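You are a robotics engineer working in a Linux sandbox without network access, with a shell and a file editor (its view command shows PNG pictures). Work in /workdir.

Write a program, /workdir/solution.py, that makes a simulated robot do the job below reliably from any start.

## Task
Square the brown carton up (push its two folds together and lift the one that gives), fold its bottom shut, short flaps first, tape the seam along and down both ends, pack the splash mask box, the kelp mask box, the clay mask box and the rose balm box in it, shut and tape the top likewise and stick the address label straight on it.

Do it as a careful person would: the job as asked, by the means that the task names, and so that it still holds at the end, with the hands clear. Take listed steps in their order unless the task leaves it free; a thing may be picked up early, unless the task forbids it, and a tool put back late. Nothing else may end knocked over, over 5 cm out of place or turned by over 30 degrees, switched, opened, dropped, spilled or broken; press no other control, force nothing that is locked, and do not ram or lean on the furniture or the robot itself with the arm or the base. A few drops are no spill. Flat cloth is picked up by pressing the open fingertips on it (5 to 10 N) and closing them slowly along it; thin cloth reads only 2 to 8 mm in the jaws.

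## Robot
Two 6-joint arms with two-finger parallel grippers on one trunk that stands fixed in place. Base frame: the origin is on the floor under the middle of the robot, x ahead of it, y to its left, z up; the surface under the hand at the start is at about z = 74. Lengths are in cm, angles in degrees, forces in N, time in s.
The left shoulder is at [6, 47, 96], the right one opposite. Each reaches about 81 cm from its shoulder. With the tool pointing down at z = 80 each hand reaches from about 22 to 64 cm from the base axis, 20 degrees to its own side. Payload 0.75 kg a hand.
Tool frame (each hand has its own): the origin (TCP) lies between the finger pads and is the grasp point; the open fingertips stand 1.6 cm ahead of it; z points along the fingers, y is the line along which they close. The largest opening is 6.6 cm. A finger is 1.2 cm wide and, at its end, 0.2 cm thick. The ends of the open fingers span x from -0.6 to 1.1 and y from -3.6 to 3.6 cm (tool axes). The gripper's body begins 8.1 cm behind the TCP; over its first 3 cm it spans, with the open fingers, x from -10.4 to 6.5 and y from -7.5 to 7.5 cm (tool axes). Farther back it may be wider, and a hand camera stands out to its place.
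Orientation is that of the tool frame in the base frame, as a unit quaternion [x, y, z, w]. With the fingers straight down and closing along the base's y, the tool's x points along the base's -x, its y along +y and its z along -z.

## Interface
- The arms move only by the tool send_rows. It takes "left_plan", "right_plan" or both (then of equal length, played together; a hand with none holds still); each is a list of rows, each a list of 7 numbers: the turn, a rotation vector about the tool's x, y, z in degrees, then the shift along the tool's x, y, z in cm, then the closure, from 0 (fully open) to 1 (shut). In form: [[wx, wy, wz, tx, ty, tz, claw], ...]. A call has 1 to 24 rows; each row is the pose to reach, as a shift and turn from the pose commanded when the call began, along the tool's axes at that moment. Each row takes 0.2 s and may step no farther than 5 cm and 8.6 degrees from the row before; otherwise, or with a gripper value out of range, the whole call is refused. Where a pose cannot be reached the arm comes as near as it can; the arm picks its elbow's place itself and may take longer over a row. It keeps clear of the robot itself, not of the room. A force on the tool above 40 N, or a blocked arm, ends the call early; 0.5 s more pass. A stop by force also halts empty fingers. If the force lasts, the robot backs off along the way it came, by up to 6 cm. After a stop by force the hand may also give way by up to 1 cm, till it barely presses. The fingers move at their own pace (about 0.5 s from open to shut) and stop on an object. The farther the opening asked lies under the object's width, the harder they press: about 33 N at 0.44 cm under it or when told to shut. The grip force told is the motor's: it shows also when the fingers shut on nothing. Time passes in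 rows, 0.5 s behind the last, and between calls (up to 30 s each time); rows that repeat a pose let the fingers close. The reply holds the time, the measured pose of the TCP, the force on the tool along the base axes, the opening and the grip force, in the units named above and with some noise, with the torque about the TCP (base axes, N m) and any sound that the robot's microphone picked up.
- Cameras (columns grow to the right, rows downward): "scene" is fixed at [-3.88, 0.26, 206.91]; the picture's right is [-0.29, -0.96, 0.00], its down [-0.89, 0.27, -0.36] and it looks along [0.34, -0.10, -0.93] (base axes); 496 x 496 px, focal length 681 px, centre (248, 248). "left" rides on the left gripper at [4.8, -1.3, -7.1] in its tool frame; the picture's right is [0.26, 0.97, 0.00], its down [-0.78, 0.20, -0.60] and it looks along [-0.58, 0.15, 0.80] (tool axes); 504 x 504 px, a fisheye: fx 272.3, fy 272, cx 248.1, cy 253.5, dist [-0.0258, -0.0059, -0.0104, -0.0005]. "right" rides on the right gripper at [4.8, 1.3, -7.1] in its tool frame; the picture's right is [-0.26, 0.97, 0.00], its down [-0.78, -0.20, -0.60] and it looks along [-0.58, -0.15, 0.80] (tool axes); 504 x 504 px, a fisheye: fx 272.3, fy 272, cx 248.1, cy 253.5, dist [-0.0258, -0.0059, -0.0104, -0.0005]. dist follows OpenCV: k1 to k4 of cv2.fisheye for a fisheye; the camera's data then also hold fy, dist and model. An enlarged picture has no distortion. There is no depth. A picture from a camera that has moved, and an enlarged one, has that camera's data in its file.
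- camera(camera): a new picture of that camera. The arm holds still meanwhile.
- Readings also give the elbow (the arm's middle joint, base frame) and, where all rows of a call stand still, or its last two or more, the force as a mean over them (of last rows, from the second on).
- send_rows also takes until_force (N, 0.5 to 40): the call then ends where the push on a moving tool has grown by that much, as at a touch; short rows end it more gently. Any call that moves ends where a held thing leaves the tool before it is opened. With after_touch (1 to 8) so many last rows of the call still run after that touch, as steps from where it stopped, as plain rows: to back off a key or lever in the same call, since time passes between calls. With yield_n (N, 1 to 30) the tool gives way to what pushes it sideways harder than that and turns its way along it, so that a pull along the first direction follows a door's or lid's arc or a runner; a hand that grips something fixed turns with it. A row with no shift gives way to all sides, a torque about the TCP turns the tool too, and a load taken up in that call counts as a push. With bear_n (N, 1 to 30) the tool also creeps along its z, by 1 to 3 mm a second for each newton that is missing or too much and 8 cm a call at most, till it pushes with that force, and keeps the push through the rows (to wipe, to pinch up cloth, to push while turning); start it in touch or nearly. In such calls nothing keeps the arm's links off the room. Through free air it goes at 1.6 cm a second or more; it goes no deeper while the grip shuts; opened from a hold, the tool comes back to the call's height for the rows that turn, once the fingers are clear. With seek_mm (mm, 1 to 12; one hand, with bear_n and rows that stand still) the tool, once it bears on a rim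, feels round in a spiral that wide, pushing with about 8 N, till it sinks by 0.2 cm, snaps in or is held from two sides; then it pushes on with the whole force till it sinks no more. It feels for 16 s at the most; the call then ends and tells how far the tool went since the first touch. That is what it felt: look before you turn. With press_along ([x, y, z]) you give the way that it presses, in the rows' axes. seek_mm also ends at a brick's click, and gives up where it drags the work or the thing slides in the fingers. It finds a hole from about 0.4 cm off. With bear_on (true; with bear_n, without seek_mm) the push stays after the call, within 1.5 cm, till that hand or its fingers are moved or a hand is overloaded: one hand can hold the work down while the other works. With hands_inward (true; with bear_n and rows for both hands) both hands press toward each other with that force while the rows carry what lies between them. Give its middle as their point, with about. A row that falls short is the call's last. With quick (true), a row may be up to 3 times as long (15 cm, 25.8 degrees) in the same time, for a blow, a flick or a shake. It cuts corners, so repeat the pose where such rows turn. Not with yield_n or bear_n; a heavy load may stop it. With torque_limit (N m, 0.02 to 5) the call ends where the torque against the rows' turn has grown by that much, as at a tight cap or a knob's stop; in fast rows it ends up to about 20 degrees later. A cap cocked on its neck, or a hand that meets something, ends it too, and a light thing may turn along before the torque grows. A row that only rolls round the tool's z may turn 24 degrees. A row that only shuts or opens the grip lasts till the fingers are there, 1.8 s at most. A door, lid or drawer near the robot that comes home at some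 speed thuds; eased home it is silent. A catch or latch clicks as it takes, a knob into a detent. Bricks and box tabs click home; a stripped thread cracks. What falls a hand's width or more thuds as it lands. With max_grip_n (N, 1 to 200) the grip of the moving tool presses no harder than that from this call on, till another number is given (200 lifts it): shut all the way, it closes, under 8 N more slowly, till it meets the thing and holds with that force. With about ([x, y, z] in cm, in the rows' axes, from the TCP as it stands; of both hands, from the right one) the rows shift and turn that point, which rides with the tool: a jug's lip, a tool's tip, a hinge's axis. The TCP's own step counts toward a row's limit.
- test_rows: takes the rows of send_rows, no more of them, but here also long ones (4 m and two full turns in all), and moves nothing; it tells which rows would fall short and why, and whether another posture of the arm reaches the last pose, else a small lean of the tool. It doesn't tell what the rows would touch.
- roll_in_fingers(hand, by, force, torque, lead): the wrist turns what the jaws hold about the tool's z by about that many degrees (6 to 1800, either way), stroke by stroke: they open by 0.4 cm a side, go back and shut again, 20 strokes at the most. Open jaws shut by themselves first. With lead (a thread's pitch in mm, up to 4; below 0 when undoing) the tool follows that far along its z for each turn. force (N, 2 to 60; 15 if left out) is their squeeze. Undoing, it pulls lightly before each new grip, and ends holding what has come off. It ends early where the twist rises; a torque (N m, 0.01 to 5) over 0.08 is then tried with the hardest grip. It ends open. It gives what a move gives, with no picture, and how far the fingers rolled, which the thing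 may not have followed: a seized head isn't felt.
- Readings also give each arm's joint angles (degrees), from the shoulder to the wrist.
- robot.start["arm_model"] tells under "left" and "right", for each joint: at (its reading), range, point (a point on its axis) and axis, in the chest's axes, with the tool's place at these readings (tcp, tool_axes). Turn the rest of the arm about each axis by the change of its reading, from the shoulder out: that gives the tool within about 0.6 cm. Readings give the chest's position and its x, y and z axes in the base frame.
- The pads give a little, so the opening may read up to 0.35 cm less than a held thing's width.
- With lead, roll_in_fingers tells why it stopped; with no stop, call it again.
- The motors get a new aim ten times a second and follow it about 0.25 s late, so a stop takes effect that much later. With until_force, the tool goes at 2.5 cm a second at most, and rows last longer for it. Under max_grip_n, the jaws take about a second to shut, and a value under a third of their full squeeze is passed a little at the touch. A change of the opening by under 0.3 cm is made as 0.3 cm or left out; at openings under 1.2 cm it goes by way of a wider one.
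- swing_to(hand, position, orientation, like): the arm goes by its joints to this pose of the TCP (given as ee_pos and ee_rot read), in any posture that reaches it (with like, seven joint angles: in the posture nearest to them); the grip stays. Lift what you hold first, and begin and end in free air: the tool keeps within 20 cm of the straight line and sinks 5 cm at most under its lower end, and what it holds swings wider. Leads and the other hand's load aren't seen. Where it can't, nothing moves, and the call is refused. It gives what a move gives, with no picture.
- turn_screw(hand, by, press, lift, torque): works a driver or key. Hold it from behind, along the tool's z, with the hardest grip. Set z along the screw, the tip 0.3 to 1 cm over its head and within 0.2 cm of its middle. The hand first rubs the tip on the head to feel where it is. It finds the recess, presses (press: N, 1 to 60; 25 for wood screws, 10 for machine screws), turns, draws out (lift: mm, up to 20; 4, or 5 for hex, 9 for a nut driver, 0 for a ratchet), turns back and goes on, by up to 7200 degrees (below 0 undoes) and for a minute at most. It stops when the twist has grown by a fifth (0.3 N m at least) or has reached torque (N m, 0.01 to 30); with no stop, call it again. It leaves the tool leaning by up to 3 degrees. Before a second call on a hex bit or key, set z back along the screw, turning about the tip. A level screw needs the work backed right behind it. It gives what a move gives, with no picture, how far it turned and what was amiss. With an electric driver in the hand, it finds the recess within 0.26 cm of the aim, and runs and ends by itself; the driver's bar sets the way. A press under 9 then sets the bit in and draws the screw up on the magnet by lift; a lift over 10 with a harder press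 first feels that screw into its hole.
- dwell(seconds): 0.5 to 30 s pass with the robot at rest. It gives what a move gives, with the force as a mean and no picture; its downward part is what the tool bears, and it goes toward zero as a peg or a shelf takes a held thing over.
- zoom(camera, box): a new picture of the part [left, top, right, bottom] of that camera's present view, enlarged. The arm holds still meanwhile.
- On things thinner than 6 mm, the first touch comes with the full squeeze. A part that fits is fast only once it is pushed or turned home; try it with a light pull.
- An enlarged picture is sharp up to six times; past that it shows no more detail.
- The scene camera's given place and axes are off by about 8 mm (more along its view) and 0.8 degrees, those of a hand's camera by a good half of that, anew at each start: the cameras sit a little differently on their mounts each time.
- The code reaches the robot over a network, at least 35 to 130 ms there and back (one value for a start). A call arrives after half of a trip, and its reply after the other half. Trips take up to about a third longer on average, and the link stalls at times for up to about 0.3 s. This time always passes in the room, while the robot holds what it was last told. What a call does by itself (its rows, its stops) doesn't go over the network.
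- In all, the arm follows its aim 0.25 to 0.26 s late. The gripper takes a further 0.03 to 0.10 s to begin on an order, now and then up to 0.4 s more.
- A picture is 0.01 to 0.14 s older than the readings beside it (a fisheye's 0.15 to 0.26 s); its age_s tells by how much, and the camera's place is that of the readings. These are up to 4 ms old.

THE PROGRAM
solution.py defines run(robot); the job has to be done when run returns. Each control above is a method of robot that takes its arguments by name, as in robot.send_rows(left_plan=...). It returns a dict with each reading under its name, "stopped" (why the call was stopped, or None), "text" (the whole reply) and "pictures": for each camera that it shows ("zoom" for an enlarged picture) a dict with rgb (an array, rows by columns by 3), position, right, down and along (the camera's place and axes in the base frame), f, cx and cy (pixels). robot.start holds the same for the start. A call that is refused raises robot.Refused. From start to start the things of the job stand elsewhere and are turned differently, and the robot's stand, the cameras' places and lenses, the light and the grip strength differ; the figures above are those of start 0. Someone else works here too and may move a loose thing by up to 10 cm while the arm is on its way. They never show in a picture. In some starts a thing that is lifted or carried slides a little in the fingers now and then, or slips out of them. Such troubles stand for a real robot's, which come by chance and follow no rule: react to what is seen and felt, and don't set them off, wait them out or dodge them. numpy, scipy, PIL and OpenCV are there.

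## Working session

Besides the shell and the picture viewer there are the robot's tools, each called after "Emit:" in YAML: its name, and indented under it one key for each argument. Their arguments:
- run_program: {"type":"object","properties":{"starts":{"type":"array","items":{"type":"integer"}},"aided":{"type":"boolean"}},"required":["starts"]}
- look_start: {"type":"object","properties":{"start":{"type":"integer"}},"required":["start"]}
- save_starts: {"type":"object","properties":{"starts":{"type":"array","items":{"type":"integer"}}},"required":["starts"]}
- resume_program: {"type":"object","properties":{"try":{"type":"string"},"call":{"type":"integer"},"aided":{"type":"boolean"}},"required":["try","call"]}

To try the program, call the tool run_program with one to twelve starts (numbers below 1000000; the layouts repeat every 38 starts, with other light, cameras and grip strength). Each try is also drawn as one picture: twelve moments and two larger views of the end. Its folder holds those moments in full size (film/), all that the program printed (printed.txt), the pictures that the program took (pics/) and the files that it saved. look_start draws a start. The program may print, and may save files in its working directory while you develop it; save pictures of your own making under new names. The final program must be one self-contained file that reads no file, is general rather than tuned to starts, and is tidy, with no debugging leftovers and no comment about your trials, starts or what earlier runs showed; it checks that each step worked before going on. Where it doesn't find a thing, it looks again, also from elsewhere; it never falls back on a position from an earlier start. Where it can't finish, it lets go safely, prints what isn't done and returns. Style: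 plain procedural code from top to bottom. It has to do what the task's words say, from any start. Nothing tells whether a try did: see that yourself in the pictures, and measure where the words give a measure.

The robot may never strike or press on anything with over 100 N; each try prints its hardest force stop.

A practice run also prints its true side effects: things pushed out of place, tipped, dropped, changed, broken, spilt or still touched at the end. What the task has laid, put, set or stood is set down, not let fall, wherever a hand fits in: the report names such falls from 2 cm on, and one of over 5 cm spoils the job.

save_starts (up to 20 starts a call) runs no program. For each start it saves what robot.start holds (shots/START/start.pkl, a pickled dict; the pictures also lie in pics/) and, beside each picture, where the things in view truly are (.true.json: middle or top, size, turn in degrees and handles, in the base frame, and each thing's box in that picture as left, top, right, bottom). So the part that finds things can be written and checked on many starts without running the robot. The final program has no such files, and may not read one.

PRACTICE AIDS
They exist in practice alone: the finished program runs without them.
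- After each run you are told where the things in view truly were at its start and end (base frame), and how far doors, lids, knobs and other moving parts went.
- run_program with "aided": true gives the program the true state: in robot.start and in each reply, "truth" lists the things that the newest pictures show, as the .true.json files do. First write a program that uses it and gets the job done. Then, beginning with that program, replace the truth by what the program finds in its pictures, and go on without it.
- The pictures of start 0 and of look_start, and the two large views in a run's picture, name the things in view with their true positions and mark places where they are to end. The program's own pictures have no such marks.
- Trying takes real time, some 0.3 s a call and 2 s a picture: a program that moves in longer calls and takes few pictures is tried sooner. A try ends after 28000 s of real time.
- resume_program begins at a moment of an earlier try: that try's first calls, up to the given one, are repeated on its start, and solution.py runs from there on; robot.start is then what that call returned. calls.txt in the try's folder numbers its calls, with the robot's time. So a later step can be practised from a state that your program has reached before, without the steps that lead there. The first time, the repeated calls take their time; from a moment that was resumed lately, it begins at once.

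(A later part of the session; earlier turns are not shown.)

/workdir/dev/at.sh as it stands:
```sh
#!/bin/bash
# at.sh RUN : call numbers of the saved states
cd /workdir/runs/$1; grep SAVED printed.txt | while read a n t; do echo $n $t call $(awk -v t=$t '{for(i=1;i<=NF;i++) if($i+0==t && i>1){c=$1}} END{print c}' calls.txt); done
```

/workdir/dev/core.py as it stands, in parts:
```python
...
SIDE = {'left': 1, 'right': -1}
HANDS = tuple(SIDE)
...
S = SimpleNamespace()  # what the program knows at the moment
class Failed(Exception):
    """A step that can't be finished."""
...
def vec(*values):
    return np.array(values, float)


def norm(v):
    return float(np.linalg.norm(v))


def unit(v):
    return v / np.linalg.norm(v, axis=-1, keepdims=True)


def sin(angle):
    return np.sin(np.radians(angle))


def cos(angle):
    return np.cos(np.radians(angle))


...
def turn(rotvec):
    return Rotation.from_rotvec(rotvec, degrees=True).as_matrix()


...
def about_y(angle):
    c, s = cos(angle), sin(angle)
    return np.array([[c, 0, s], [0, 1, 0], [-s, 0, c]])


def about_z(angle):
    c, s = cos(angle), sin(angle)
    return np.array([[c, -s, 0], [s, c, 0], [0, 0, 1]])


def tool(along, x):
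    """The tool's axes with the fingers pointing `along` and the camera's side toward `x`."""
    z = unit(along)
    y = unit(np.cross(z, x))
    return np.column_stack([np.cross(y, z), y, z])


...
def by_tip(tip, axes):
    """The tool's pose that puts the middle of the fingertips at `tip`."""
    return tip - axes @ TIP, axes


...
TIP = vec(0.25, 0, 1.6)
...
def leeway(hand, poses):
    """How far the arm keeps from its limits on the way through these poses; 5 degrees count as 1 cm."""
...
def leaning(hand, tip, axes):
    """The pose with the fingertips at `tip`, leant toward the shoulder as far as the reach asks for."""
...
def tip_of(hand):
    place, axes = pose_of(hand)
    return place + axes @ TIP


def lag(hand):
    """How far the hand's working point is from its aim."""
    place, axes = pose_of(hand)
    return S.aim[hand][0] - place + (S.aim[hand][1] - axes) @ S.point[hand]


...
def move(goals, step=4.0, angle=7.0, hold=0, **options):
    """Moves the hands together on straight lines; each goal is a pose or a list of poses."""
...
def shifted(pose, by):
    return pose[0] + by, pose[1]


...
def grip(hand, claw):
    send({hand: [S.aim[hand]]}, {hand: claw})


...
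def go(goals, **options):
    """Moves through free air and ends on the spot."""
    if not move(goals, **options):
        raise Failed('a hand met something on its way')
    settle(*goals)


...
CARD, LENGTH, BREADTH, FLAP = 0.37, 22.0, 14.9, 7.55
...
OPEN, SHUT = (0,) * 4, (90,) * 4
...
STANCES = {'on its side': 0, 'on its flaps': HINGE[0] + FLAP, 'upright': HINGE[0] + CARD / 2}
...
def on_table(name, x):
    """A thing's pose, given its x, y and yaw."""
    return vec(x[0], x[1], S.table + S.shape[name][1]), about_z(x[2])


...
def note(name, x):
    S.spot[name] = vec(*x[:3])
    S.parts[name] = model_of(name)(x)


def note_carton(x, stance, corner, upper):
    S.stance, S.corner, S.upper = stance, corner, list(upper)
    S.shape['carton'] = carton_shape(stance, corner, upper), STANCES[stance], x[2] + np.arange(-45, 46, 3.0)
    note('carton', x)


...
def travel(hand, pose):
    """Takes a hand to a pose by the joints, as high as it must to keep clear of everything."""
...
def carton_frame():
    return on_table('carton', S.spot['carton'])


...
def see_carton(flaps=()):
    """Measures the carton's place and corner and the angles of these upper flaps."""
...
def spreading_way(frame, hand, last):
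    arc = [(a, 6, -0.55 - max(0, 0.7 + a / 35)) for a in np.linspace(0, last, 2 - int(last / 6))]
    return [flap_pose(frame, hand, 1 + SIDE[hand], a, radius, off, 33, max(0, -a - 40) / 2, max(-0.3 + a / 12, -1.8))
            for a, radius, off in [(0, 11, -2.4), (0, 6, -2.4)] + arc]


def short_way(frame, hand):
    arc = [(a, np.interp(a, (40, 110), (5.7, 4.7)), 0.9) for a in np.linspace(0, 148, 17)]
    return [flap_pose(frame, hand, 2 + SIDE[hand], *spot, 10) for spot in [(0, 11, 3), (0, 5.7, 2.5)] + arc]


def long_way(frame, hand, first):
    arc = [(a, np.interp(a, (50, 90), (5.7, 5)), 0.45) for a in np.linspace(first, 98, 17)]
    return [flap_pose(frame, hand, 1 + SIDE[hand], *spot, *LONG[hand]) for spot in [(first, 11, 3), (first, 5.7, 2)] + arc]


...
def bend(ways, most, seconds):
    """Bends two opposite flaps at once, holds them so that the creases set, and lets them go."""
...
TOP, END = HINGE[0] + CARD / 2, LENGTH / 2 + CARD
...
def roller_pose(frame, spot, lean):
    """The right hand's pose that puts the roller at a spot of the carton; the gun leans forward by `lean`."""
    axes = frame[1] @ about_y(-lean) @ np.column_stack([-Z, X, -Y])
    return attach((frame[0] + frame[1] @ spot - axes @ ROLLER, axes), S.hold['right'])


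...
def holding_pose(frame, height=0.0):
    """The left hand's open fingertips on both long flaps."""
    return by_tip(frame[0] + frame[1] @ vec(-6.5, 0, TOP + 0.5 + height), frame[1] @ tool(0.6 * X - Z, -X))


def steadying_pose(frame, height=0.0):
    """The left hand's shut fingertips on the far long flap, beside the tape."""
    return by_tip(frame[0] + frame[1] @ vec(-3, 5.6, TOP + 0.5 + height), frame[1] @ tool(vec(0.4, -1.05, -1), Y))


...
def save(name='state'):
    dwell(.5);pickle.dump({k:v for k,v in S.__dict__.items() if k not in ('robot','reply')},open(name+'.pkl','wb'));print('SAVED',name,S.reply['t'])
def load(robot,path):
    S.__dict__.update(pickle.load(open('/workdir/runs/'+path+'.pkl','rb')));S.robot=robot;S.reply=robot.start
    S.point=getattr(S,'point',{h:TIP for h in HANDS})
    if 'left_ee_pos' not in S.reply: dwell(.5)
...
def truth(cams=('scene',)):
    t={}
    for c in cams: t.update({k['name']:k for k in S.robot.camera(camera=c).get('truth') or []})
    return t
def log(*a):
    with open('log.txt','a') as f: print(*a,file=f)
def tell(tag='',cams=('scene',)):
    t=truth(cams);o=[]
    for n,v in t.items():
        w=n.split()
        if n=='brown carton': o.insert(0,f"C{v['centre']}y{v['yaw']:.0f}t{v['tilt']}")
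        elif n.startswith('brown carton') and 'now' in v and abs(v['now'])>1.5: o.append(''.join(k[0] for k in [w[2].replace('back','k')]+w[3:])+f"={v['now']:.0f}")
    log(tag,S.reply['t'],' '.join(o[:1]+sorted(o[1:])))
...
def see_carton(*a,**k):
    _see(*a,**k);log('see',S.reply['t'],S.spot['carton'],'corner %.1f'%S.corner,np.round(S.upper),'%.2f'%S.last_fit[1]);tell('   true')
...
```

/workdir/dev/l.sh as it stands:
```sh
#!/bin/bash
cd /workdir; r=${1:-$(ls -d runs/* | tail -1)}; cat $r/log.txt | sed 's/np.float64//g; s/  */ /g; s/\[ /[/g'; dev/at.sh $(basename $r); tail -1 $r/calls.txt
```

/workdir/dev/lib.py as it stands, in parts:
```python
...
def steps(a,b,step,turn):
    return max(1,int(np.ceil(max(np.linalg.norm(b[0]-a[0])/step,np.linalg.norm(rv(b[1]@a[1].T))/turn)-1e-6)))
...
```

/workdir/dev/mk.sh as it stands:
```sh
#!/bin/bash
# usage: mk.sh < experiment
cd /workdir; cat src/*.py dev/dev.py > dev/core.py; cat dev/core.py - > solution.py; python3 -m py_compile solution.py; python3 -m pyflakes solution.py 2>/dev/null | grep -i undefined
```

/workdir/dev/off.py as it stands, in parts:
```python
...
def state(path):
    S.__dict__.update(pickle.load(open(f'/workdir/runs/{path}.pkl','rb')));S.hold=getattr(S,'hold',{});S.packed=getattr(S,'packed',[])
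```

Emit:
resume_program:
  try: "086_start24"
  call: 562
  aided: true

```text
start 24: the program ran to its end; ended at 765 s after 24 calls; force stops 0; side effects: order carton left top is still touched; order carton right top is still touched; picture: runs/087_start24/film.png
truly, at the start (base frame, cm): brown carton middle [46.2, -3.3, 74.2], turned -90.0 degrees; splash mask box middle [47.6, 17.2, 76.3], turned 78.0 degrees; brown carton inside top [41.2, -3.3, 81.8], turned -90.0 degrees; kelp mask box middle [65.0, 14.0, 75.8], turned 129.0 degrees; clay mask box middle [46.6, 33.3, 76.3], turned -170.0 degrees; rose balm box middle [32.3, 23.3, 75.6], turned 86.0 degrees; address label middle [57.7, 27.8, 81.5], turned -90.0 degrees; brown carton front bottom flap middle [36.8, -3.3, 74.2], turned to 0.0 degrees (shut 90.0, open 0.0); brown carton back bottom flap middle [36.8, -18.2, 75.1], turned to 0.0 degrees (shut 90.0, open 0.0); brown carton left bottom flap middle [37.2, 0.3, 74.8], turned to 0.0 degrees (shut 90.0, open 0.0); brown carton back wall middle [46.2, -18.2, 75.1], turned to 178.0 degrees (shut 90.0, open 0.0); brown carton left wall middle [46.2, 0.3, 74.8], turned to 2.0 degrees (shut 90.0, open 0.0); label feeder middle [60.3, 27.7, 77.7], turned -90.0 degrees; small pink bowl middle [38.2, 51.7, 75.8], turned -90.0 degrees; brown carton front top flap middle [55.6, -3.3, 74.2], turned to 0.0 degrees (shut 90.0, open 0.0); brown carton left top flap middle [55.2, 0.3, 74.8], turned to 0.0 degrees (shut 90.0, open 0.0)
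truly, at the end (base frame, cm): brown carton middle [45.4, -5.1, 81.5], turned -48.0 degrees; splash mask box middle [37.9, 32.1, 76.3], turned 121.0 degrees; brown carton inside top [40.3, -10.8, 76.6], turned -48.0 degrees; kelp mask box middle [65.0, 14.0, 75.8], turned 129.0 degrees; clay mask box middle [46.6, 33.3, 76.3], turned -170.0 degrees; rose balm box middle [32.3, 23.3, 75.6], turned 86.0 degrees; address label middle [57.7, 27.8, 81.5], turned -90.0 degrees; brown carton left top flap middle [32.2, -1.9, 88.5], turned to 15.5 degrees (shut 90.0, open 0.0); brown carton right top flap middle [46.1, -17.4, 92.4], turned to 1.0 degrees (shut 90.0, open 0.0); brown carton right wall middle [47.3, -18.6, 83.5], turned to 87.4 degrees (shut 90.0, open 0.0); brown carton left wall middle [32.5, -2.3, 79.6], turned to 87.4 degrees (shut 90.0, open 0.0); brown carton right bottom flap middle [45.3, -16.6, 77.8], turned to 90.0 degrees (shut 90.0, open 0.0); brown carton front top flap middle [44.2, -3.9, 90.8], turned to 0.9 degrees (shut 90.0, open 0.0); brown carton back top flap middle [33.3, -14.6, 90.8], turned to 1.1 degrees (shut 90.0, open 0.0); brown carton left bottom flap middle [35.8, -5.6, 75.2], turned to 91.2 degrees (shut 90.0, open 0.0); brown carton back wall middle [34.4, -15.8, 81.6], turned to 92.6 degrees (shut 90.0, open 0.0)
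truly, parts that move: brown carton front bottom flap turns from 90 (shut) to 0 (open) degrees: 0 at the start, 0 to 90.3 on the way, 90.2 at the end; brown carton back bottom flap turns from 90 (shut) to 0 (open) degrees: 0 at the start, 0 to 90.3 on the way, 90.3 at the end; brown carton left bottom flap turns from 90 (shut) to 0 (open) degrees: 0 at the start, 0 to 91.4 on the way, 91.2 at the end; brown carton back wall turns from 90 (shut) to 0 (open) degrees: 178 at the start, 92.6 to 178 on the way, 92.6 at the end; brown carton left wall turns from 90 (shut) to 0 (open) degrees: 2 at the start, 2 to 87.5 on the way, 87.4 at the end; brown carton front top flap turns from 90 (shut) to 0 (open) degrees: 0 at the start, 0 to 1.1 on the way, 0.9 at the end; brown carton left top flap turns from 90 (shut) to 0 (open) degrees: 0 at the start, 0 to 15.5 on the way, 15.5 at the end; brown carton right bottom flap turns from 90 (shut) to 0 (open) degrees: 91.4 at the start, 90 to 91.4 on the way, 90 at the end
```

```bash
cd /workdir; dev/l.sh
```

```text
0 [35.1, -14.4, 87.1] -43.0 90 None [-11.6 -0.1 -2.4] [11.6 0.1 -2.4] [-16. 1. 3.] [14. 4. -1.] 6.55
0 [35.1, -14.4, 87.1] -43.0 90 None [-11.5 -0.1 -2.4] [11.6 0.1 -2.4] [-16. 2. 2.] [14. 4. -1.] 6.55
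0.5 [35.1, -14.3, 87.2] -43.0 90 None [-11.7 -0. -2.3] [11.6 -0.1 -2. ] [-12. -0. -2.] [12. -0. -1.] 6.55
1 [35.3, -14.2, 88.5] -44.0 95 None [-11.6 -0.1 -1.7] [11.7 0. -1.2] [-11. -1. -4.] [13. 4. -1.] 6.55
1.5 [35.4, -14.1, 89.2] -44.0 97 None [-11.6 -0. -1.2] [11.6 -0. -0.8] [-11. 1. -3.] [11. 1. -2.] 6.55
2 [35.6, -14.0, 90.2] -44.0 101 None [-11.6 -0. -0.7] [11.7 0.1 -0.3] [-10. 0. -2.] [10. 1. -2.] 6.55
3 [36.3, -13.3, 92.6] -44.0 114 None [-11.5 0. 0.4] [11.7 0.1 0.7] [-9. 0. -3.] [10. 1. -2.] 6.55
4 [46.0, -4.9, 81.5] -48.0 85 None [-11.6 0.1 1.4] [11.7 0.1 1.7] [-10. 1. -3.] [10. 0. -0.] 6.55
586 764.7 s camera
```

```bash
cd /workdir; cat > /tmp/a.py <<'E'
exec(open('/workdir/dev/off.py').read())
state('083_start24/edge')
SEAM=[(16,.7,-5),(12,.7,-5),(12,7.5,-5),(0,7,-5),(-7,7,10),(-10.5,7,40),(-13,6,48),(-12.4,.7,48),(-12.4,.7,34),(-16,1,30),(-16,10,30)]
def sq(place,yaw,roll,tilt,hand,out=0):
    s=SIDE[hand];level=about_z(yaw);lean=tilt*cos(roll)
    return by_tip(place-s*level[:,0]*(END+out+.85*abs(sin(lean))),level@turn(roll*X)@tool(vec(s*cos(lean),0,-sin(lean)),-s*Z))
def stages(x,h):
    F=vec(x[0],x[1],74+h),about_z(x[2])
    return dict(
     flapL=min(leeway('left',w[::4]) for w in (spreading_way(F,'left',-40 if h>10 else -72),short_way(F,'left'),long_way(F,'left',-25 if h>10 else -40))),
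     flapR=min(leeway('right',w[::4]) for w in (spreading_way(F,'right',-40 if h>10 else -72),short_way(F,'right'),long_way(F,'right',-25 if h>10 else -40))),
     hold=leeway('left',[holding_pose(F,6),holding_pose(F)]),steady=leeway('left',[steadying_pose(F,6),steadying_pose(F)]),
     tape=leeway('right',[roller_pose(F,vec(a,0,z),l) for a,z,l in SEAM]))
ys=np.arange(-18,7,3.)
for h in (13.1,5.73):
  print('h',h,'   y',ys)
  for x in (35,40,45):
    for yaw in (-25,-35,-45,-55,-65,-75):
        row=[]
        for y in ys:
            st=stages((x,y,yaw),h);k=min(st,key=st.get);row.append('%5.1f%s'%(st[k],k[0]+k[-1]))
        print(x,yaw,' '.join(row))
E
time python3 /tmp/a.py
```

```text
h 13.1    y [-18. -15. -12.  -9.  -6.  -3.   0.   3.   6.]
35 -25  -2.5hd   0.2hd   2.5fL   2.6fR   2.5fR   2.5fR   1.7te  -0.8te  -3.4te
35 -35  -0.5hd   2.2hd   2.5fL   2.7fR   2.0te  -0.5te  -3.1te  -5.7te  -8.3te
35 -45   0.0sy   2.2sy   2.5te  -0.0te  -2.6te  -5.2te  -7.8te -10.6te -13.5te
35 -55  -3.4sy  -1.3sy  -1.8te  -4.5te  -7.3te -10.2te -13.0te -15.9te -18.8te
35 -65  -7.1sy  -5.0sy  -6.5te  -9.3te -12.1te -15.0te -17.9te -20.8te -23.6te
35 -75 -10.9sy  -8.7sy -10.8te -13.6te -16.5te -19.3te -22.2te -25.1te -28.0te
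40 -25  -3.8hd  -1.1hd   1.6hd   1.8te   0.7te  -0.5te  -1.8te  -3.2te  -4.8te
40 -35  -1.9hd   0.8hd   2.5fL   2.5fL   2.1te  -0.5te  -3.0te  -5.6te  -8.3te
40 -45  -3.2sy  -1.1sy   0.8sy  -0.1te  -2.7te  -5.3te  -7.9te -10.5te -13.3te
40 -55  -6.7sy  -4.7sy  -2.8sy  -4.7te  -7.4te -10.2te -13.1te -15.9te -18.8te
40 -65 -10.4sy  -8.4sy  -6.8te  -9.6te -12.5te -15.3te -18.2te -21.1te -23.9te
40 -75 -14.2sy -12.2sy -11.5te -14.3te -17.1te -20.0te -22.8te -25.7te -28.6te
45 -25  -5.3hd  -2.7hd  -1.2te  -2.1te  -3.1te  -4.2te  -5.5te  -6.8te  -8.3te
45 -35  -3.6hd  -1.3sy   0.6sy   1.0te   0.1te  -1.1te  -3.4te  -5.9te  -8.6te
45 -45  -6.6sy  -4.7sy  -2.8sy  -1.0sy  -3.1te  -5.7te  -8.3te -11.0te -13.6te
45 -55 -10.2sy  -8.3sy  -6.5sy  -5.3te  -7.9te -10.6te -13.4te -16.3te -19.2te
45 -65 -14.0sy -12.1sy -10.2sy -10.3te -13.2te -16.0te -18.8te -21.7te -24.5te
45 -75 -17.7sy -15.8sy -13.9sy -15.3te -18.1te -20.9te -23.8te -26.6te -29.4te
h 5.73    y [-18. -15. -12.  -9.  -6.  -3.   0.   3.   6.]
35 -25  -0.3hd   2.5hd   2.6fL   2.5fL   2.0fL   1.7fL   1.4fL   0.8fL   0.0te
35 -35   1.8hd   2.6fL   2.5fL   2.7fL   2.0fL   1.3fL   0.0te  -2.9te  -5.8te
35 -45   1.8sy   2.5fL   3.2fR   2.7fL   0.0te  -2.9te  -5.8te  -8.7te -11.6te
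35 -55  -1.8sy   0.4sy   0.5te  -2.4te  -5.3te  -8.3te -11.2te -14.1te -17.1te
35 -65  -5.5sy  -3.4sy  -4.4te  -7.3te -10.3te -13.2te -16.1te -19.1te -22.0te
35 -75  -9.4sy  -7.2sy  -8.9te -11.8te -14.7te -17.6te -20.6te -23.5te -26.5te
40 -25  -1.6hd   1.2hd   2.5fL   2.6fR   2.6fR   2.3fL   1.6fL   0.2te  -1.4te
40 -35   0.3hd   2.6fL   2.6fR   2.7fR   2.5fR   1.9fL   0.4te  -2.4te  -5.4te
40 -45  -1.5sy   0.6sy   2.6sy   2.4fL   0.3te  -2.6te  -5.5te  -8.5te -11.4te
40 -55  -5.1sy  -3.1sy  -1.1sy  -2.4te  -5.4te  -8.3te -11.2te -14.2te -17.1te
40 -65  -8.9sy  -6.9sy  -4.9sy  -7.7te -10.6te -13.5te -16.5te -19.4te -22.3te
40 -75 -12.8sy -10.7sy  -9.6te -12.5te -15.4te -18.3te -21.2te -24.1te -27.0te
45 -25  -3.3hd  -0.6hd   2.1hd   1.3te   0.3te  -0.9te  -2.2te  -3.6te  -5.1te
45 -35  -1.6sy   0.4sy   2.4sy   2.5fR   2.6fR   2.5te   0.0te  -2.7te  -5.5te
45 -45  -5.0sy  -3.0sy  -1.1sy   0.7sy   0.1te  -2.8te  -5.7te  -8.6te -11.5te
45 -55  -8.7sy  -6.8sy  -4.9sy  -3.1sy  -5.8te  -8.7te -11.6te -14.5te -17.4te
45 -65 -12.5sy -10.6sy  -8.7sy  -8.4te -11.3te -14.2te -17.1te -20.0te -22.9te
45 -75 -16.4sy -14.4sy -12.5sy -13.5te -16.4te -19.3te -22.1te -25.0te -27.9te
real	0m8.723s
user	0m7.975s
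sys	0m0.119s
```

```bash
cd /workdir; cat > src/i_over.py <<'E'


# ---------------------------------------------------------------- the carton between both hands

def across(poses):
    """From the right hand's fingertips to the left one's."""
    left, right = (poses[hand][0] + poses[hand][1] @ TIP for hand in HANDS)
    return left - right


def apart(poses, by, up=0):
    return {hand: shifted(poses[hand], SIDE[hand] * by * unit(across(poses)) + up * Z) for hand in HANDS}


def hug(steps, claw, force):
    """Takes the carton between the fingertips through these pairs of poses. False if it slipped."""
    for hand in HANDS:
        grip(hand, claw)
        travel(hand, apart(steps[0], 2.5, 6)[hand])
    go(apart(steps[0], 2.5))
    go(apart(steps[0], 0.8), step=1)
    move(apart(steps[0], -0.4), step=0.3, hold=1)
    for k, poses in enumerate(steps):
        held = move(apart(poses, -0.4), 1.5, 5, hold=4 * (k == 0),
                    pushes={hand: -SIDE[hand] * force * unit(across(poses)) for hand in HANDS}) \
            and norm(tip_of('left') - tip_of('right')) > norm(across(poses)) - 2
        if k%3==0 or not held: log(k,'span %.1f'%(norm(tip_of('left') - tip_of('right'))-norm(across(poses))),lag('left'),lag('right'));tell()
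        if not held:
            break
    move(apart(S.aim, 0.4), hold=2, pushes={hand: 0 * Z for hand in HANDS})
    move({hand: [apart(S.aim, 2.5, up)[hand] for up in (0, 8)] for hand in HANDS}, step=2)
    return held


def end_poses(x, up=0):
    """The shut fingertips high on the carton's ends."""
    place, axes = on_table('carton', x)
    return {hand: leaning(hand, place + axes @ vec(-s * (END + 0.75), 0, 2.8 + up),
                          axes @ tool(vec(s * cos(62), 0, -sin(62)), -s * X)) for hand, s in SIDE.items()}


def carrying_way(start, end):
    n = 1 + int(norm((end - start) * vec(1, 1, 0.2)) / 3)
    return [end_poses(start)] + [end_poses(start + (end - start) * k / n, 1) for k in range(n + 1)] \
        + [end_poses(end, -0.2)]


def carry_carton(x):
    """Lifts the standing carton a little and stands it at x, y and yaw."""
    hug(carrying_way(S.spot['carton'], x), 1, 8)
    note('carton', x)
    see_carton()


def side_poses(x, height, roll):
    """The open fingertips on the long walls, with the carton rolled toward the robot."""
    level, lean = about_z(x[2]), 35 * cos(roll)
    return {hand: by_tip(vec(*x[:2], S.table + height) + s * (SIDE_WALL + 0.85 * abs(sin(lean))) * level[:, 1],
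                         level @ about_y(-roll) @ tool(vec(0, -s * cos(lean), -sin(lean)), Z))
            for hand, s in SIDE.items()}


SIDE_WALL = BREADTH / 2 + CARD


def overturning_way(x):
    low, last = STANCES['on its flaps'] - 1, STANCES['upright'] + 1
    return [side_poses(x, height, 0) for height in (low, low + 2, low + 7)] \
        + [side_poses(x, 25, roll) for roll in range(0, 181, 15)] \
        + [side_poses(x, height, 180) for height in (18, 12, last + 2, last + 0.7, last - 0.4)]


def turn_over():
    """Lifts the carton off its flaps, rolls it over and stands it on its bottom."""
    if not hug(overturning_way(S.spot['carton']), 0, 13):
        raise Failed('the carton slipped from between the hands')
    note_carton(S.spot['carton'], 'upright', S.corner, OPEN)
    see_carton(flaps=range(4))
E
cat > /tmp/a.py <<'E'
exec(open('/workdir/dev/off.py').read())
state('084_start24/end')
def lw(steps): return min(leeway(h,[p[h] for p in steps]) for h in HANDS)
for x in (36,39,43):
  for yaw in (10,0,-10,-20,-30):
    row=[]
    for y in (-6,-2,2):
        v=vec(x,y,yaw);F=vec(x,y,79.7),about_z(yaw)
        row.append(np.round([lw(overturning_way(v)),lw(carrying_way(vec(x,-10.5,-34),v)),min(leeway(h,w[::4]) for h in HANDS for w in (spreading_way(F,h,-72),)),min(leeway(h,short_way(F,h)[::4]) for h in HANDS)],1))
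    print(x,yaw,*row)
E
python3 /tmp/a.py
```

```text
36 10 [ 0.1 -0.6  2.4  1.1] [ 0.9 -3.2  2.6 -1.5] [ 1.7 -5.9  2.6 -4.2]
36 0 [2.6 1.6 2.1 2.5] [ 3.4 -0.8  2.6  0.4] [ 3.4 -3.3  2.6 -2.2]
36 -10 [2.7 2.6 3.8 2.6] [1.7 2.  2.5 2.5] [ 0.9 -0.4  2.8  0.1]
36 -20 [0.1 2.6 4.2 2.6] [-10.    2.6   3.4   2.5] [-10.    2.5   2.6   2.6]
36 -30 [-10.    2.8   3.8   2.7] [-10.    2.5   3.1   2.6] [-10.    2.5   2.5   2.6]
39 10 [ 0.5 -2.9  2.5 -1. ] [ 1.3 -5.4  2.6 -3.5] [ 2.2 -8.   1.5 -6.2]
39 0 [ 3.1 -0.7  2.6  0.7] [ 3.9 -3.   2.6 -1.7] [ 3.9 -5.5  2.6 -4.2]
39 -10 [3.2 1.9 2.8 2.6] [ 2.2 -0.3  2.6  0.5] [ 1.3 -2.7  2.7 -2. ]
39 -20 [0.7 2.5 4.4 2.5] [-0.2  2.6  2.8  2.6] [-10.    0.5   2.7   0.6]
39 -30 [-10.    2.6   4.3   2.5] [-10.    2.6   3.5   2.5] [-10.    2.5   2.8   2.6]
43 10 [ 1.  -6.   2.6 -3.9] [ 1.9 -8.3  1.1 -6.4] [  2.8 -10.9  -1.3  -8.9]
43 0 [ 3.7 -3.9  2.7 -2.3] [ 4.5 -6.1  2.6 -4.6] [ 4.5 -8.5  0.9 -7. ]
43 -10 [ 3.8 -1.4  2.5 -0.3] [ 2.8 -3.5  2.7 -2.5] [ 1.9 -5.8  2.5 -4.8]
43 -20 [-0.3  1.4  2.7  2. ] [ 0.3 -0.6  2.5 -0.1] [-0.4 -2.7  2.7 -2.3]
43 -30 [-10.    2.6   3.6   2.5] [-10.    2.6   2.7   2.5] [-10.    0.7   2.8   0.4]
```

```bash
cd /workdir; dev/mk.sh <<'E'
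def run(robot):
    load(robot,'084_start24/end')
    carry_carton(vec(40,-8,-9));save('v')
    turn_over();save('upright')
    F=carton_frame()
    bend({h:spreading_way(F,h,-72) for h in HANDS},14,30)
    S.upper=[-40,0,-40,0];see_carton(flaps=range(4));save('spread')
E
```

```text
(no output)
```

Emit:
resume_program:
  try: "084_start24"
  call: 548
  aided: true

```text
start 24: the program crashed; ended at 833 s after 60 calls; force stops 0; side effects: none; picture: runs/088_start24/film.png
truly, at the start (base frame, cm): brown carton middle [46.2, -3.3, 74.2], turned -90.0 degrees; splash mask box middle [47.6, 17.2, 76.3], turned 78.0 degrees; brown carton inside top [41.2, -3.3, 81.8], turned -90.0 degrees; kelp mask box middle [65.0, 14.0, 75.8], turned 129.0 degrees; clay mask box middle [46.6, 33.3, 76.3], turned -170.0 degrees; rose balm box middle [32.3, 23.3, 75.6], turned 86.0 degrees; address label middle [57.7, 27.8, 81.5], turned -90.0 degrees; brown carton front bottom flap middle [36.8, -3.3, 74.2], turned to 0.0 degrees (shut 90.0, open 0.0); brown carton back bottom flap middle [36.8, -18.2, 75.1], turned to 0.0 degrees (shut 90.0, open 0.0); brown carton left bottom flap middle [37.2, 0.3, 74.8], turned to 0.0 degrees (shut 90.0, open 0.0); brown carton back wall middle [46.2, -18.2, 75.1], turned to 178.0 degrees (shut 90.0, open 0.0); brown carton left wall middle [46.2, 0.3, 74.8], turned to 2.0 degrees (shut 90.0, open 0.0); label feeder middle [60.3, 27.7, 77.7], turned -90.0 degrees; small pink bowl middle [38.2, 51.7, 75.8], turned -90.0 degrees; brown carton front top flap middle [55.6, -3.3, 74.2], turned to 0.0 degrees (shut 90.0, open 0.0); brown carton left top flap middle [55.2, 0.3, 74.8], turned to 0.0 degrees (shut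 90.0, open 0.0)
truly, at the end (base frame, cm): brown carton middle [49.2, -11.8, 87.1], turned -5.0 degrees; splash mask box middle [37.9, 32.1, 76.3], turned 121.0 degrees; brown carton inside top [49.9, -4.2, 92.1], turned -5.0 degrees; kelp mask box middle [65.0, 14.0, 75.8], turned 129.0 degrees; clay mask box middle [46.6, 33.3, 76.3], turned -170.0 degrees; rose balm box middle [32.3, 23.3, 75.6], turned 86.0 degrees; address label middle [57.7, 27.8, 81.5], turned -90.0 degrees; brown carton back bottom flap middle [50.9, -0.4, 92.7], turned to 90.2 degrees (shut 90.0, open 0.0); brown carton left bottom flap middle [42.9, -3.7, 92.3], turned to 90.7 degrees (shut 90.0, open 0.0); brown carton front bottom flap middle [49.6, -8.0, 92.7], turned to 90.2 degrees (shut 90.0, open 0.0); brown carton back wall middle [51.3, 3.4, 87.1], turned to 92.6 degrees (shut 90.0, open 0.0); brown carton left wall middle [39.1, -3.1, 87.1], turned to 87.4 degrees (shut 90.0, open 0.0); brown carton right bottom flap middle [57.6, -4.7, 92.3], turned to 90.8 degrees (shut 90.0, open 0.0); brown carton right wall middle [61.4, -5.2, 87.1], turned to 87.4 degrees (shut 90.0, open 0.0); brown carton back top flap middle [51.3, 3.4, 77.8], turned to 0.9 degrees (shut 90.0, open 0.0); brown carton left top flap middle [39.2, -3.2, 78.2], turned to 1.2 degrees (shut 90.0, open 0.0)
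truly, parts that move: brown carton front bottom flap turns from 90 (shut) to 0 (open) degrees: 0 at the start, 0 to 90.3 on the way, 90.2 at the end; brown carton back bottom flap turns from 90 (shut) to 0 (open) degrees: 0 at the start, 0 to 90.3 on the way, 90.2 at the end; brown carton left bottom flap turns from 90 (shut) to 0 (open) degrees: 0 at the start, 0 to 91.4 on the way, 90.7 at the end; brown carton back wall turns from 90 (shut) to 0 (open) degrees: 178 at the start, 92.6 to 178 on the way, 92.6 at the end; brown carton left wall turns from 90 (shut) to 0 (open) degrees: 2 at the start, 2 to 87.5 on the way, 87.4 at the end; brown carton front top flap turns from 90 (shut) to 0 (open) degrees: 0 at the start, 0 to 0.6 on the way, 0.6 at the end; brown carton left top flap turns from 90 (shut) to 0 (open) degrees: 0 at the start, 0 to 1.2 on the way, 1.2 at the end; brown carton right bottom flap turns from 90 (shut) to 0 (open) degrees: 91.4 at the start, 90.8 to 91.4 on the way, 90.8 at the end
SAVED v 794.8
Traceback (most recent call last):
  File "solution.py", line 1668, in run
    turn_over();save('upright')
    ~~~~~~~~~^^
  File "solution.py", line 1603, in turn_over
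    raise Failed('the carton slipped from between the hands')
<run_path>.Failed: the carton slipped from between the hands
```

```bash
cd /workdir; dev/l.sh
```

```text
0 span -0.8 [-0.12 -0.04 0.08] [0.08 0.18 -0.16]
 760.0 C[35.1, -14.3, 87.1]y-44t90 fbf=90 kbf=90 kw=93 lbf=91 lw=88 rbf=91 rw=87
3 span -0.7 [-0.38 -0.15 0.07] [-0.24 0.39 -0.23]
 763.6 C[38.4, -13.0, 87.1]y-22t90 fbf=90 kbf=90 kw=93 lbf=91 lw=87 rbf=91 rw=87
see 779.9 [40.73 -5.68 -10.4 ] corner 87.4 [90. 90. 90. 90.] 0.42
 true 779.9 C[39.3, -12.9, 87.1]y-10t90 fbf=90 kbf=90 ktf=2 kw=93 lbf=91 lw=87 rbf=91
0 span -0.2 [-0.42 -0.38 0.17] [-0.17 0.24 0.21]
 821.3 C[39.3, -12.9, 87.1]y-10t90 fbf=90 kbf=90 kw=93 lbf=91 lw=87 rbf=91 rw=87
3 span -0.2 [-0.26 -0.39 0.48] [0. 0.14 -0.06]
 825.4 C[39.2, -13.2, 93.8]y-10t92 fbf=90 kbf=90 kw=93 lbf=91 lw=87 rbf=91 rw=87
6 span -5.2 [3.24 2.43 -0.42] [1.72 -1.77 -0.27]
 830.0 C[49.2, -11.8, 87.1]y-5t90 fbf=90 kbf=90 kw=93 lbf=91 lw=87 rbf=91
v 794.8 call 581
608 833.2 s send_rows
```

```bash
cd /workdir; dev/mk.sh <<'E'
def run(robot):
    load(robot,'088_start24/v');x=S.spot['carton'];F=carton_frame()
    P=lambda h:side_poses(x,h,0)
    for hand in HANDS:
        grip(hand, 0)
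        travel(hand, apart(P(10), 2.5, 6)[hand])
    go(apart(P(10), 2.5));go(apart(P(10), 0.8), step=1);save('near')
    move(apart(P(10), -0.4), step=0.3, hold=1)
    for h,f,st in ((10,13,1),(10,13,1),(11,13,.3),(12,13,.3),(13,13,.3),(13,13,.3),(13,13,.3),(16,13,1.5),(16,13,1),(16,8,1),(16,8,1),(16,5,1),(16,5,1)):
        ps=P(h);move(apart(ps,-.4),st,hold=1,pushes={hand: -SIDE[hand] * f * unit(across(ps)) for hand in HANDS})
        c=truth()['brown carton']
        log(S.reply['t'],h,f,c['centre'],c['yaw'],c['tilt'],*[(F[1].T@(tip_of(k)-F[0])).round(1) for k in HANDS],*[(F[1].T@vec(*S.reply[k+'_contact_force'])).round() for k in HANDS])
E
```

```text
(no output)
```

Emit:
resume_program:
  try: "088_start24"
  call: 581
  aided: true

```text
start 24: the program ran to its end; ended at 837 s after 41 calls; force stops 0; side effects: order carton is still touched; order carton back is still touched; picture: runs/089_start24/film.png
truly, at the start (base frame, cm): brown carton middle [46.2, -3.3, 74.2], turned -90.0 degrees; splash mask box middle [47.6, 17.2, 76.3], turned 78.0 degrees; brown carton inside top [41.2, -3.3, 81.8], turned -90.0 degrees; kelp mask box middle [65.0, 14.0, 75.8], turned 129.0 degrees; clay mask box middle [46.6, 33.3, 76.3], turned -170.0 degrees; rose balm box middle [32.3, 23.3, 75.6], turned 86.0 degrees; address label middle [57.7, 27.8, 81.5], turned -90.0 degrees; brown carton front bottom flap middle [36.8, -3.3, 74.2], turned to 0.0 degrees (shut 90.0, open 0.0); brown carton back bottom flap middle [36.8, -18.2, 75.1], turned to 0.0 degrees (shut 90.0, open 0.0); brown carton left bottom flap middle [37.2, 0.3, 74.8], turned to 0.0 degrees (shut 90.0, open 0.0); brown carton back wall middle [46.2, -18.2, 75.1], turned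 to 178.0 degrees (shut 90.0, open 0.0); brown carton left wall middle [46.2, 0.3, 74.8], turned to 2.0 degrees (shut 90.0, open 0.0); label feeder middle [60.3, 27.7, 77.7], turned -90.0 degrees; small pink bowl middle [38.2, 51.7, 75.8], turned -90.0 degrees; brown carton front top flap middle [55.6, -3.3, 74.2], turned to 0.0 degrees (shut 90.0, open 0.0); brown carton left top flap middle [55.2, 0.3, 74.8], turned to 0.0 degrees (shut 90.0, open 0.0)
truly, at the end (base frame, cm): brown carton middle [39.3, -12.9, 87.1], turned -10.0 degrees; splash mask box middle [37.9, 32.1, 76.3], turned 121.0 degrees; brown carton inside top [40.6, -5.3, 92.1], turned -10.0 degrees; kelp mask box middle [65.0, 14.0, 75.8], turned 129.0 degrees; clay mask box middle [46.6, 33.3, 76.3], turned -170.0 degrees; rose balm box middle [32.3, 23.3, 75.6], turned 86.0 degrees; address label middle [57.7, 27.8, 81.5], turned -90.0 degrees; brown carton back wall middle [42.6, 2.1, 87.1], turned to 92.6 degrees (shut 90.0, open 0.0); brown carton front bottom flap middle [40.0, -9.1, 92.7], turned to 90.2 degrees (shut 90.0, open 0.0); brown carton back bottom flap middle [41.9, -1.6, 92.7], turned to 90.1 degrees (shut 90.0, open 0.0); brown carton right bottom flap middle [48.2, -6.5, 92.2], turned to 91.3 degrees (shut 90.0, open 0.0); brown carton left bottom flap middle [33.7, -4.3, 92.2], turned to 91.2 degrees (shut 90.0, open 0.0); brown carton back top flap middle [42.6, 2.1, 77.8], turned to 1.0 degrees (shut 90.0, open 0.0); brown carton front top flap middle [39.3, -12.9, 77.8], turned to 0.2 degrees (shut 90.0, open 0.0); brown carton right wall middle [52.0, -7.3, 87.1], turned to 87.4 degrees (shut 90.0, open 0.0); brown carton left wall middle [29.9, -3.4, 87.1], turned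 to 87.4 degrees (shut 90.0, open 0.0)
truly, parts that move: brown carton front bottom flap turns from 90 (shut) to 0 (open) degrees: 0 at the start, 0 to 90.3 on the way, 90.2 at the end; brown carton back bottom flap turns from 90 (shut) to 0 (open) degrees: 0 at the start, 0 to 90.3 on the way, 90.1 at the end; brown carton left bottom flap turns from 90 (shut) to 0 (open) degrees: 0 at the start, 0 to 91.4 on the way, 91.2 at the end; brown carton back wall turns from 90 (shut) to 0 (open) degrees: 178 at the start, 92.6 to 178 on the way, 92.6 at the end; brown carton left wall turns from 90 (shut) to 0 (open) degrees: 2 at the start, 2 to 87.5 on the way, 87.4 at the end; brown carton front top flap turns from 90 (shut) to 0 (open) degrees: 0 at the start, 0 to 0.2 on the way, 0.2 at the end; brown carton left top flap turns from 90 (shut) to 0 (open) degrees: 0 at the start, 0 to 0 on the way, -0 at the end; brown carton right bottom flap turns from 90 (shut) to 0 (open) degrees: 91.4 at the start, 91.3 to 91.4 on the way, 91.3 at the end
SAVED near 818.0
```

```bash
cd /workdir; dev/l.sh
```

```text
820.7 10 13 [39.3, -13.0, 87.1] -10.0 90 [0.3 8.3 -3.2] [0.3 -8.2 -3.4] [-3. 17. 2.] [-1. -16. 1.]
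821.9 10 13 [39.3, -13.0, 87.1] -10.0 90 [0.3 8.3 -3.2] [0.3 -8.1 -3.5] [-4. 19. 0.] [-1. -18. 2.]
823.6 11 13 [39.3, -13.0, 87.1] -10.0 90 [0.1 8.3 -2.5] [0.3 -8.1 -2.3] [-0. 16. -2.] [0. -17. -2.]
825.4 12 13 [39.3, -13.0, 87.1] -10.0 90 [0.2 8.3 -1.4] [0.3 -8.1 -1.3] [0. 16. -2.] [0. -17. -3.]
827.2 13 13 [39.3, -13.0, 87.1] -10.0 90 [0.2 8.3 -0.4] [0.2 -8.1 -0.3] [-0. 16. -2.] [-0. -17. -3.]
828.3 13 13 [39.3, -13.0, 87.1] -10.0 90 [0.2 8.3 -0.3] [0.2 -8.1 -0.3] [1. 17. -2.] [0. -16. -2.]
829.5 13 13 [39.3, -13.0, 87.2] -10.0 90 [0.2 8.3 -0.3] [0.2 -8.1 -0.2] [1. 17. -1.] [-0. -18. -2.]
830.8 16 13 [39.3, -12.9, 87.1] -10.0 90 [0.1 8.4 2.7] [0.3 -8.1 2.8] [-1. 16. -2.] [2. -16. -2.]
832.0 16 13 [39.3, -12.9, 87.1] -10.0 90 [0.1 8.4 2.7] [0.3 -8.1 2.8] [-1. 16. -2.] [-1. -17. -1.]
833.2 16 8 [39.3, -12.9, 87.1] -10.0 90 [0.1 8.4 2.7] [0.3 -8.1 2.9] [-1. 11. -2.] [-1. -10. -1.]
834.3 16 8 [39.3, -12.9, 87.1] -10.0 90 [0.1 8.4 2.7] [0.3 -8.1 2.9] [-0. 12. -2.] [2. -11. -1.]
835.5 16 5 [39.3, -12.9, 87.1] -10.0 90 [0.2 8.4 2.8] [0.2 -8. 3. ] [0. 9. -1.] [-0. -9. -1.]
836.6 16 5 [39.3, -12.9, 87.1] -10.0 90 [0.2 8.4 2.8] [0.3 -8. 3. ] [0. 9. -2.] [-0. -10. -2.]
near 818.0 call 595
622 836.8 s camera
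```

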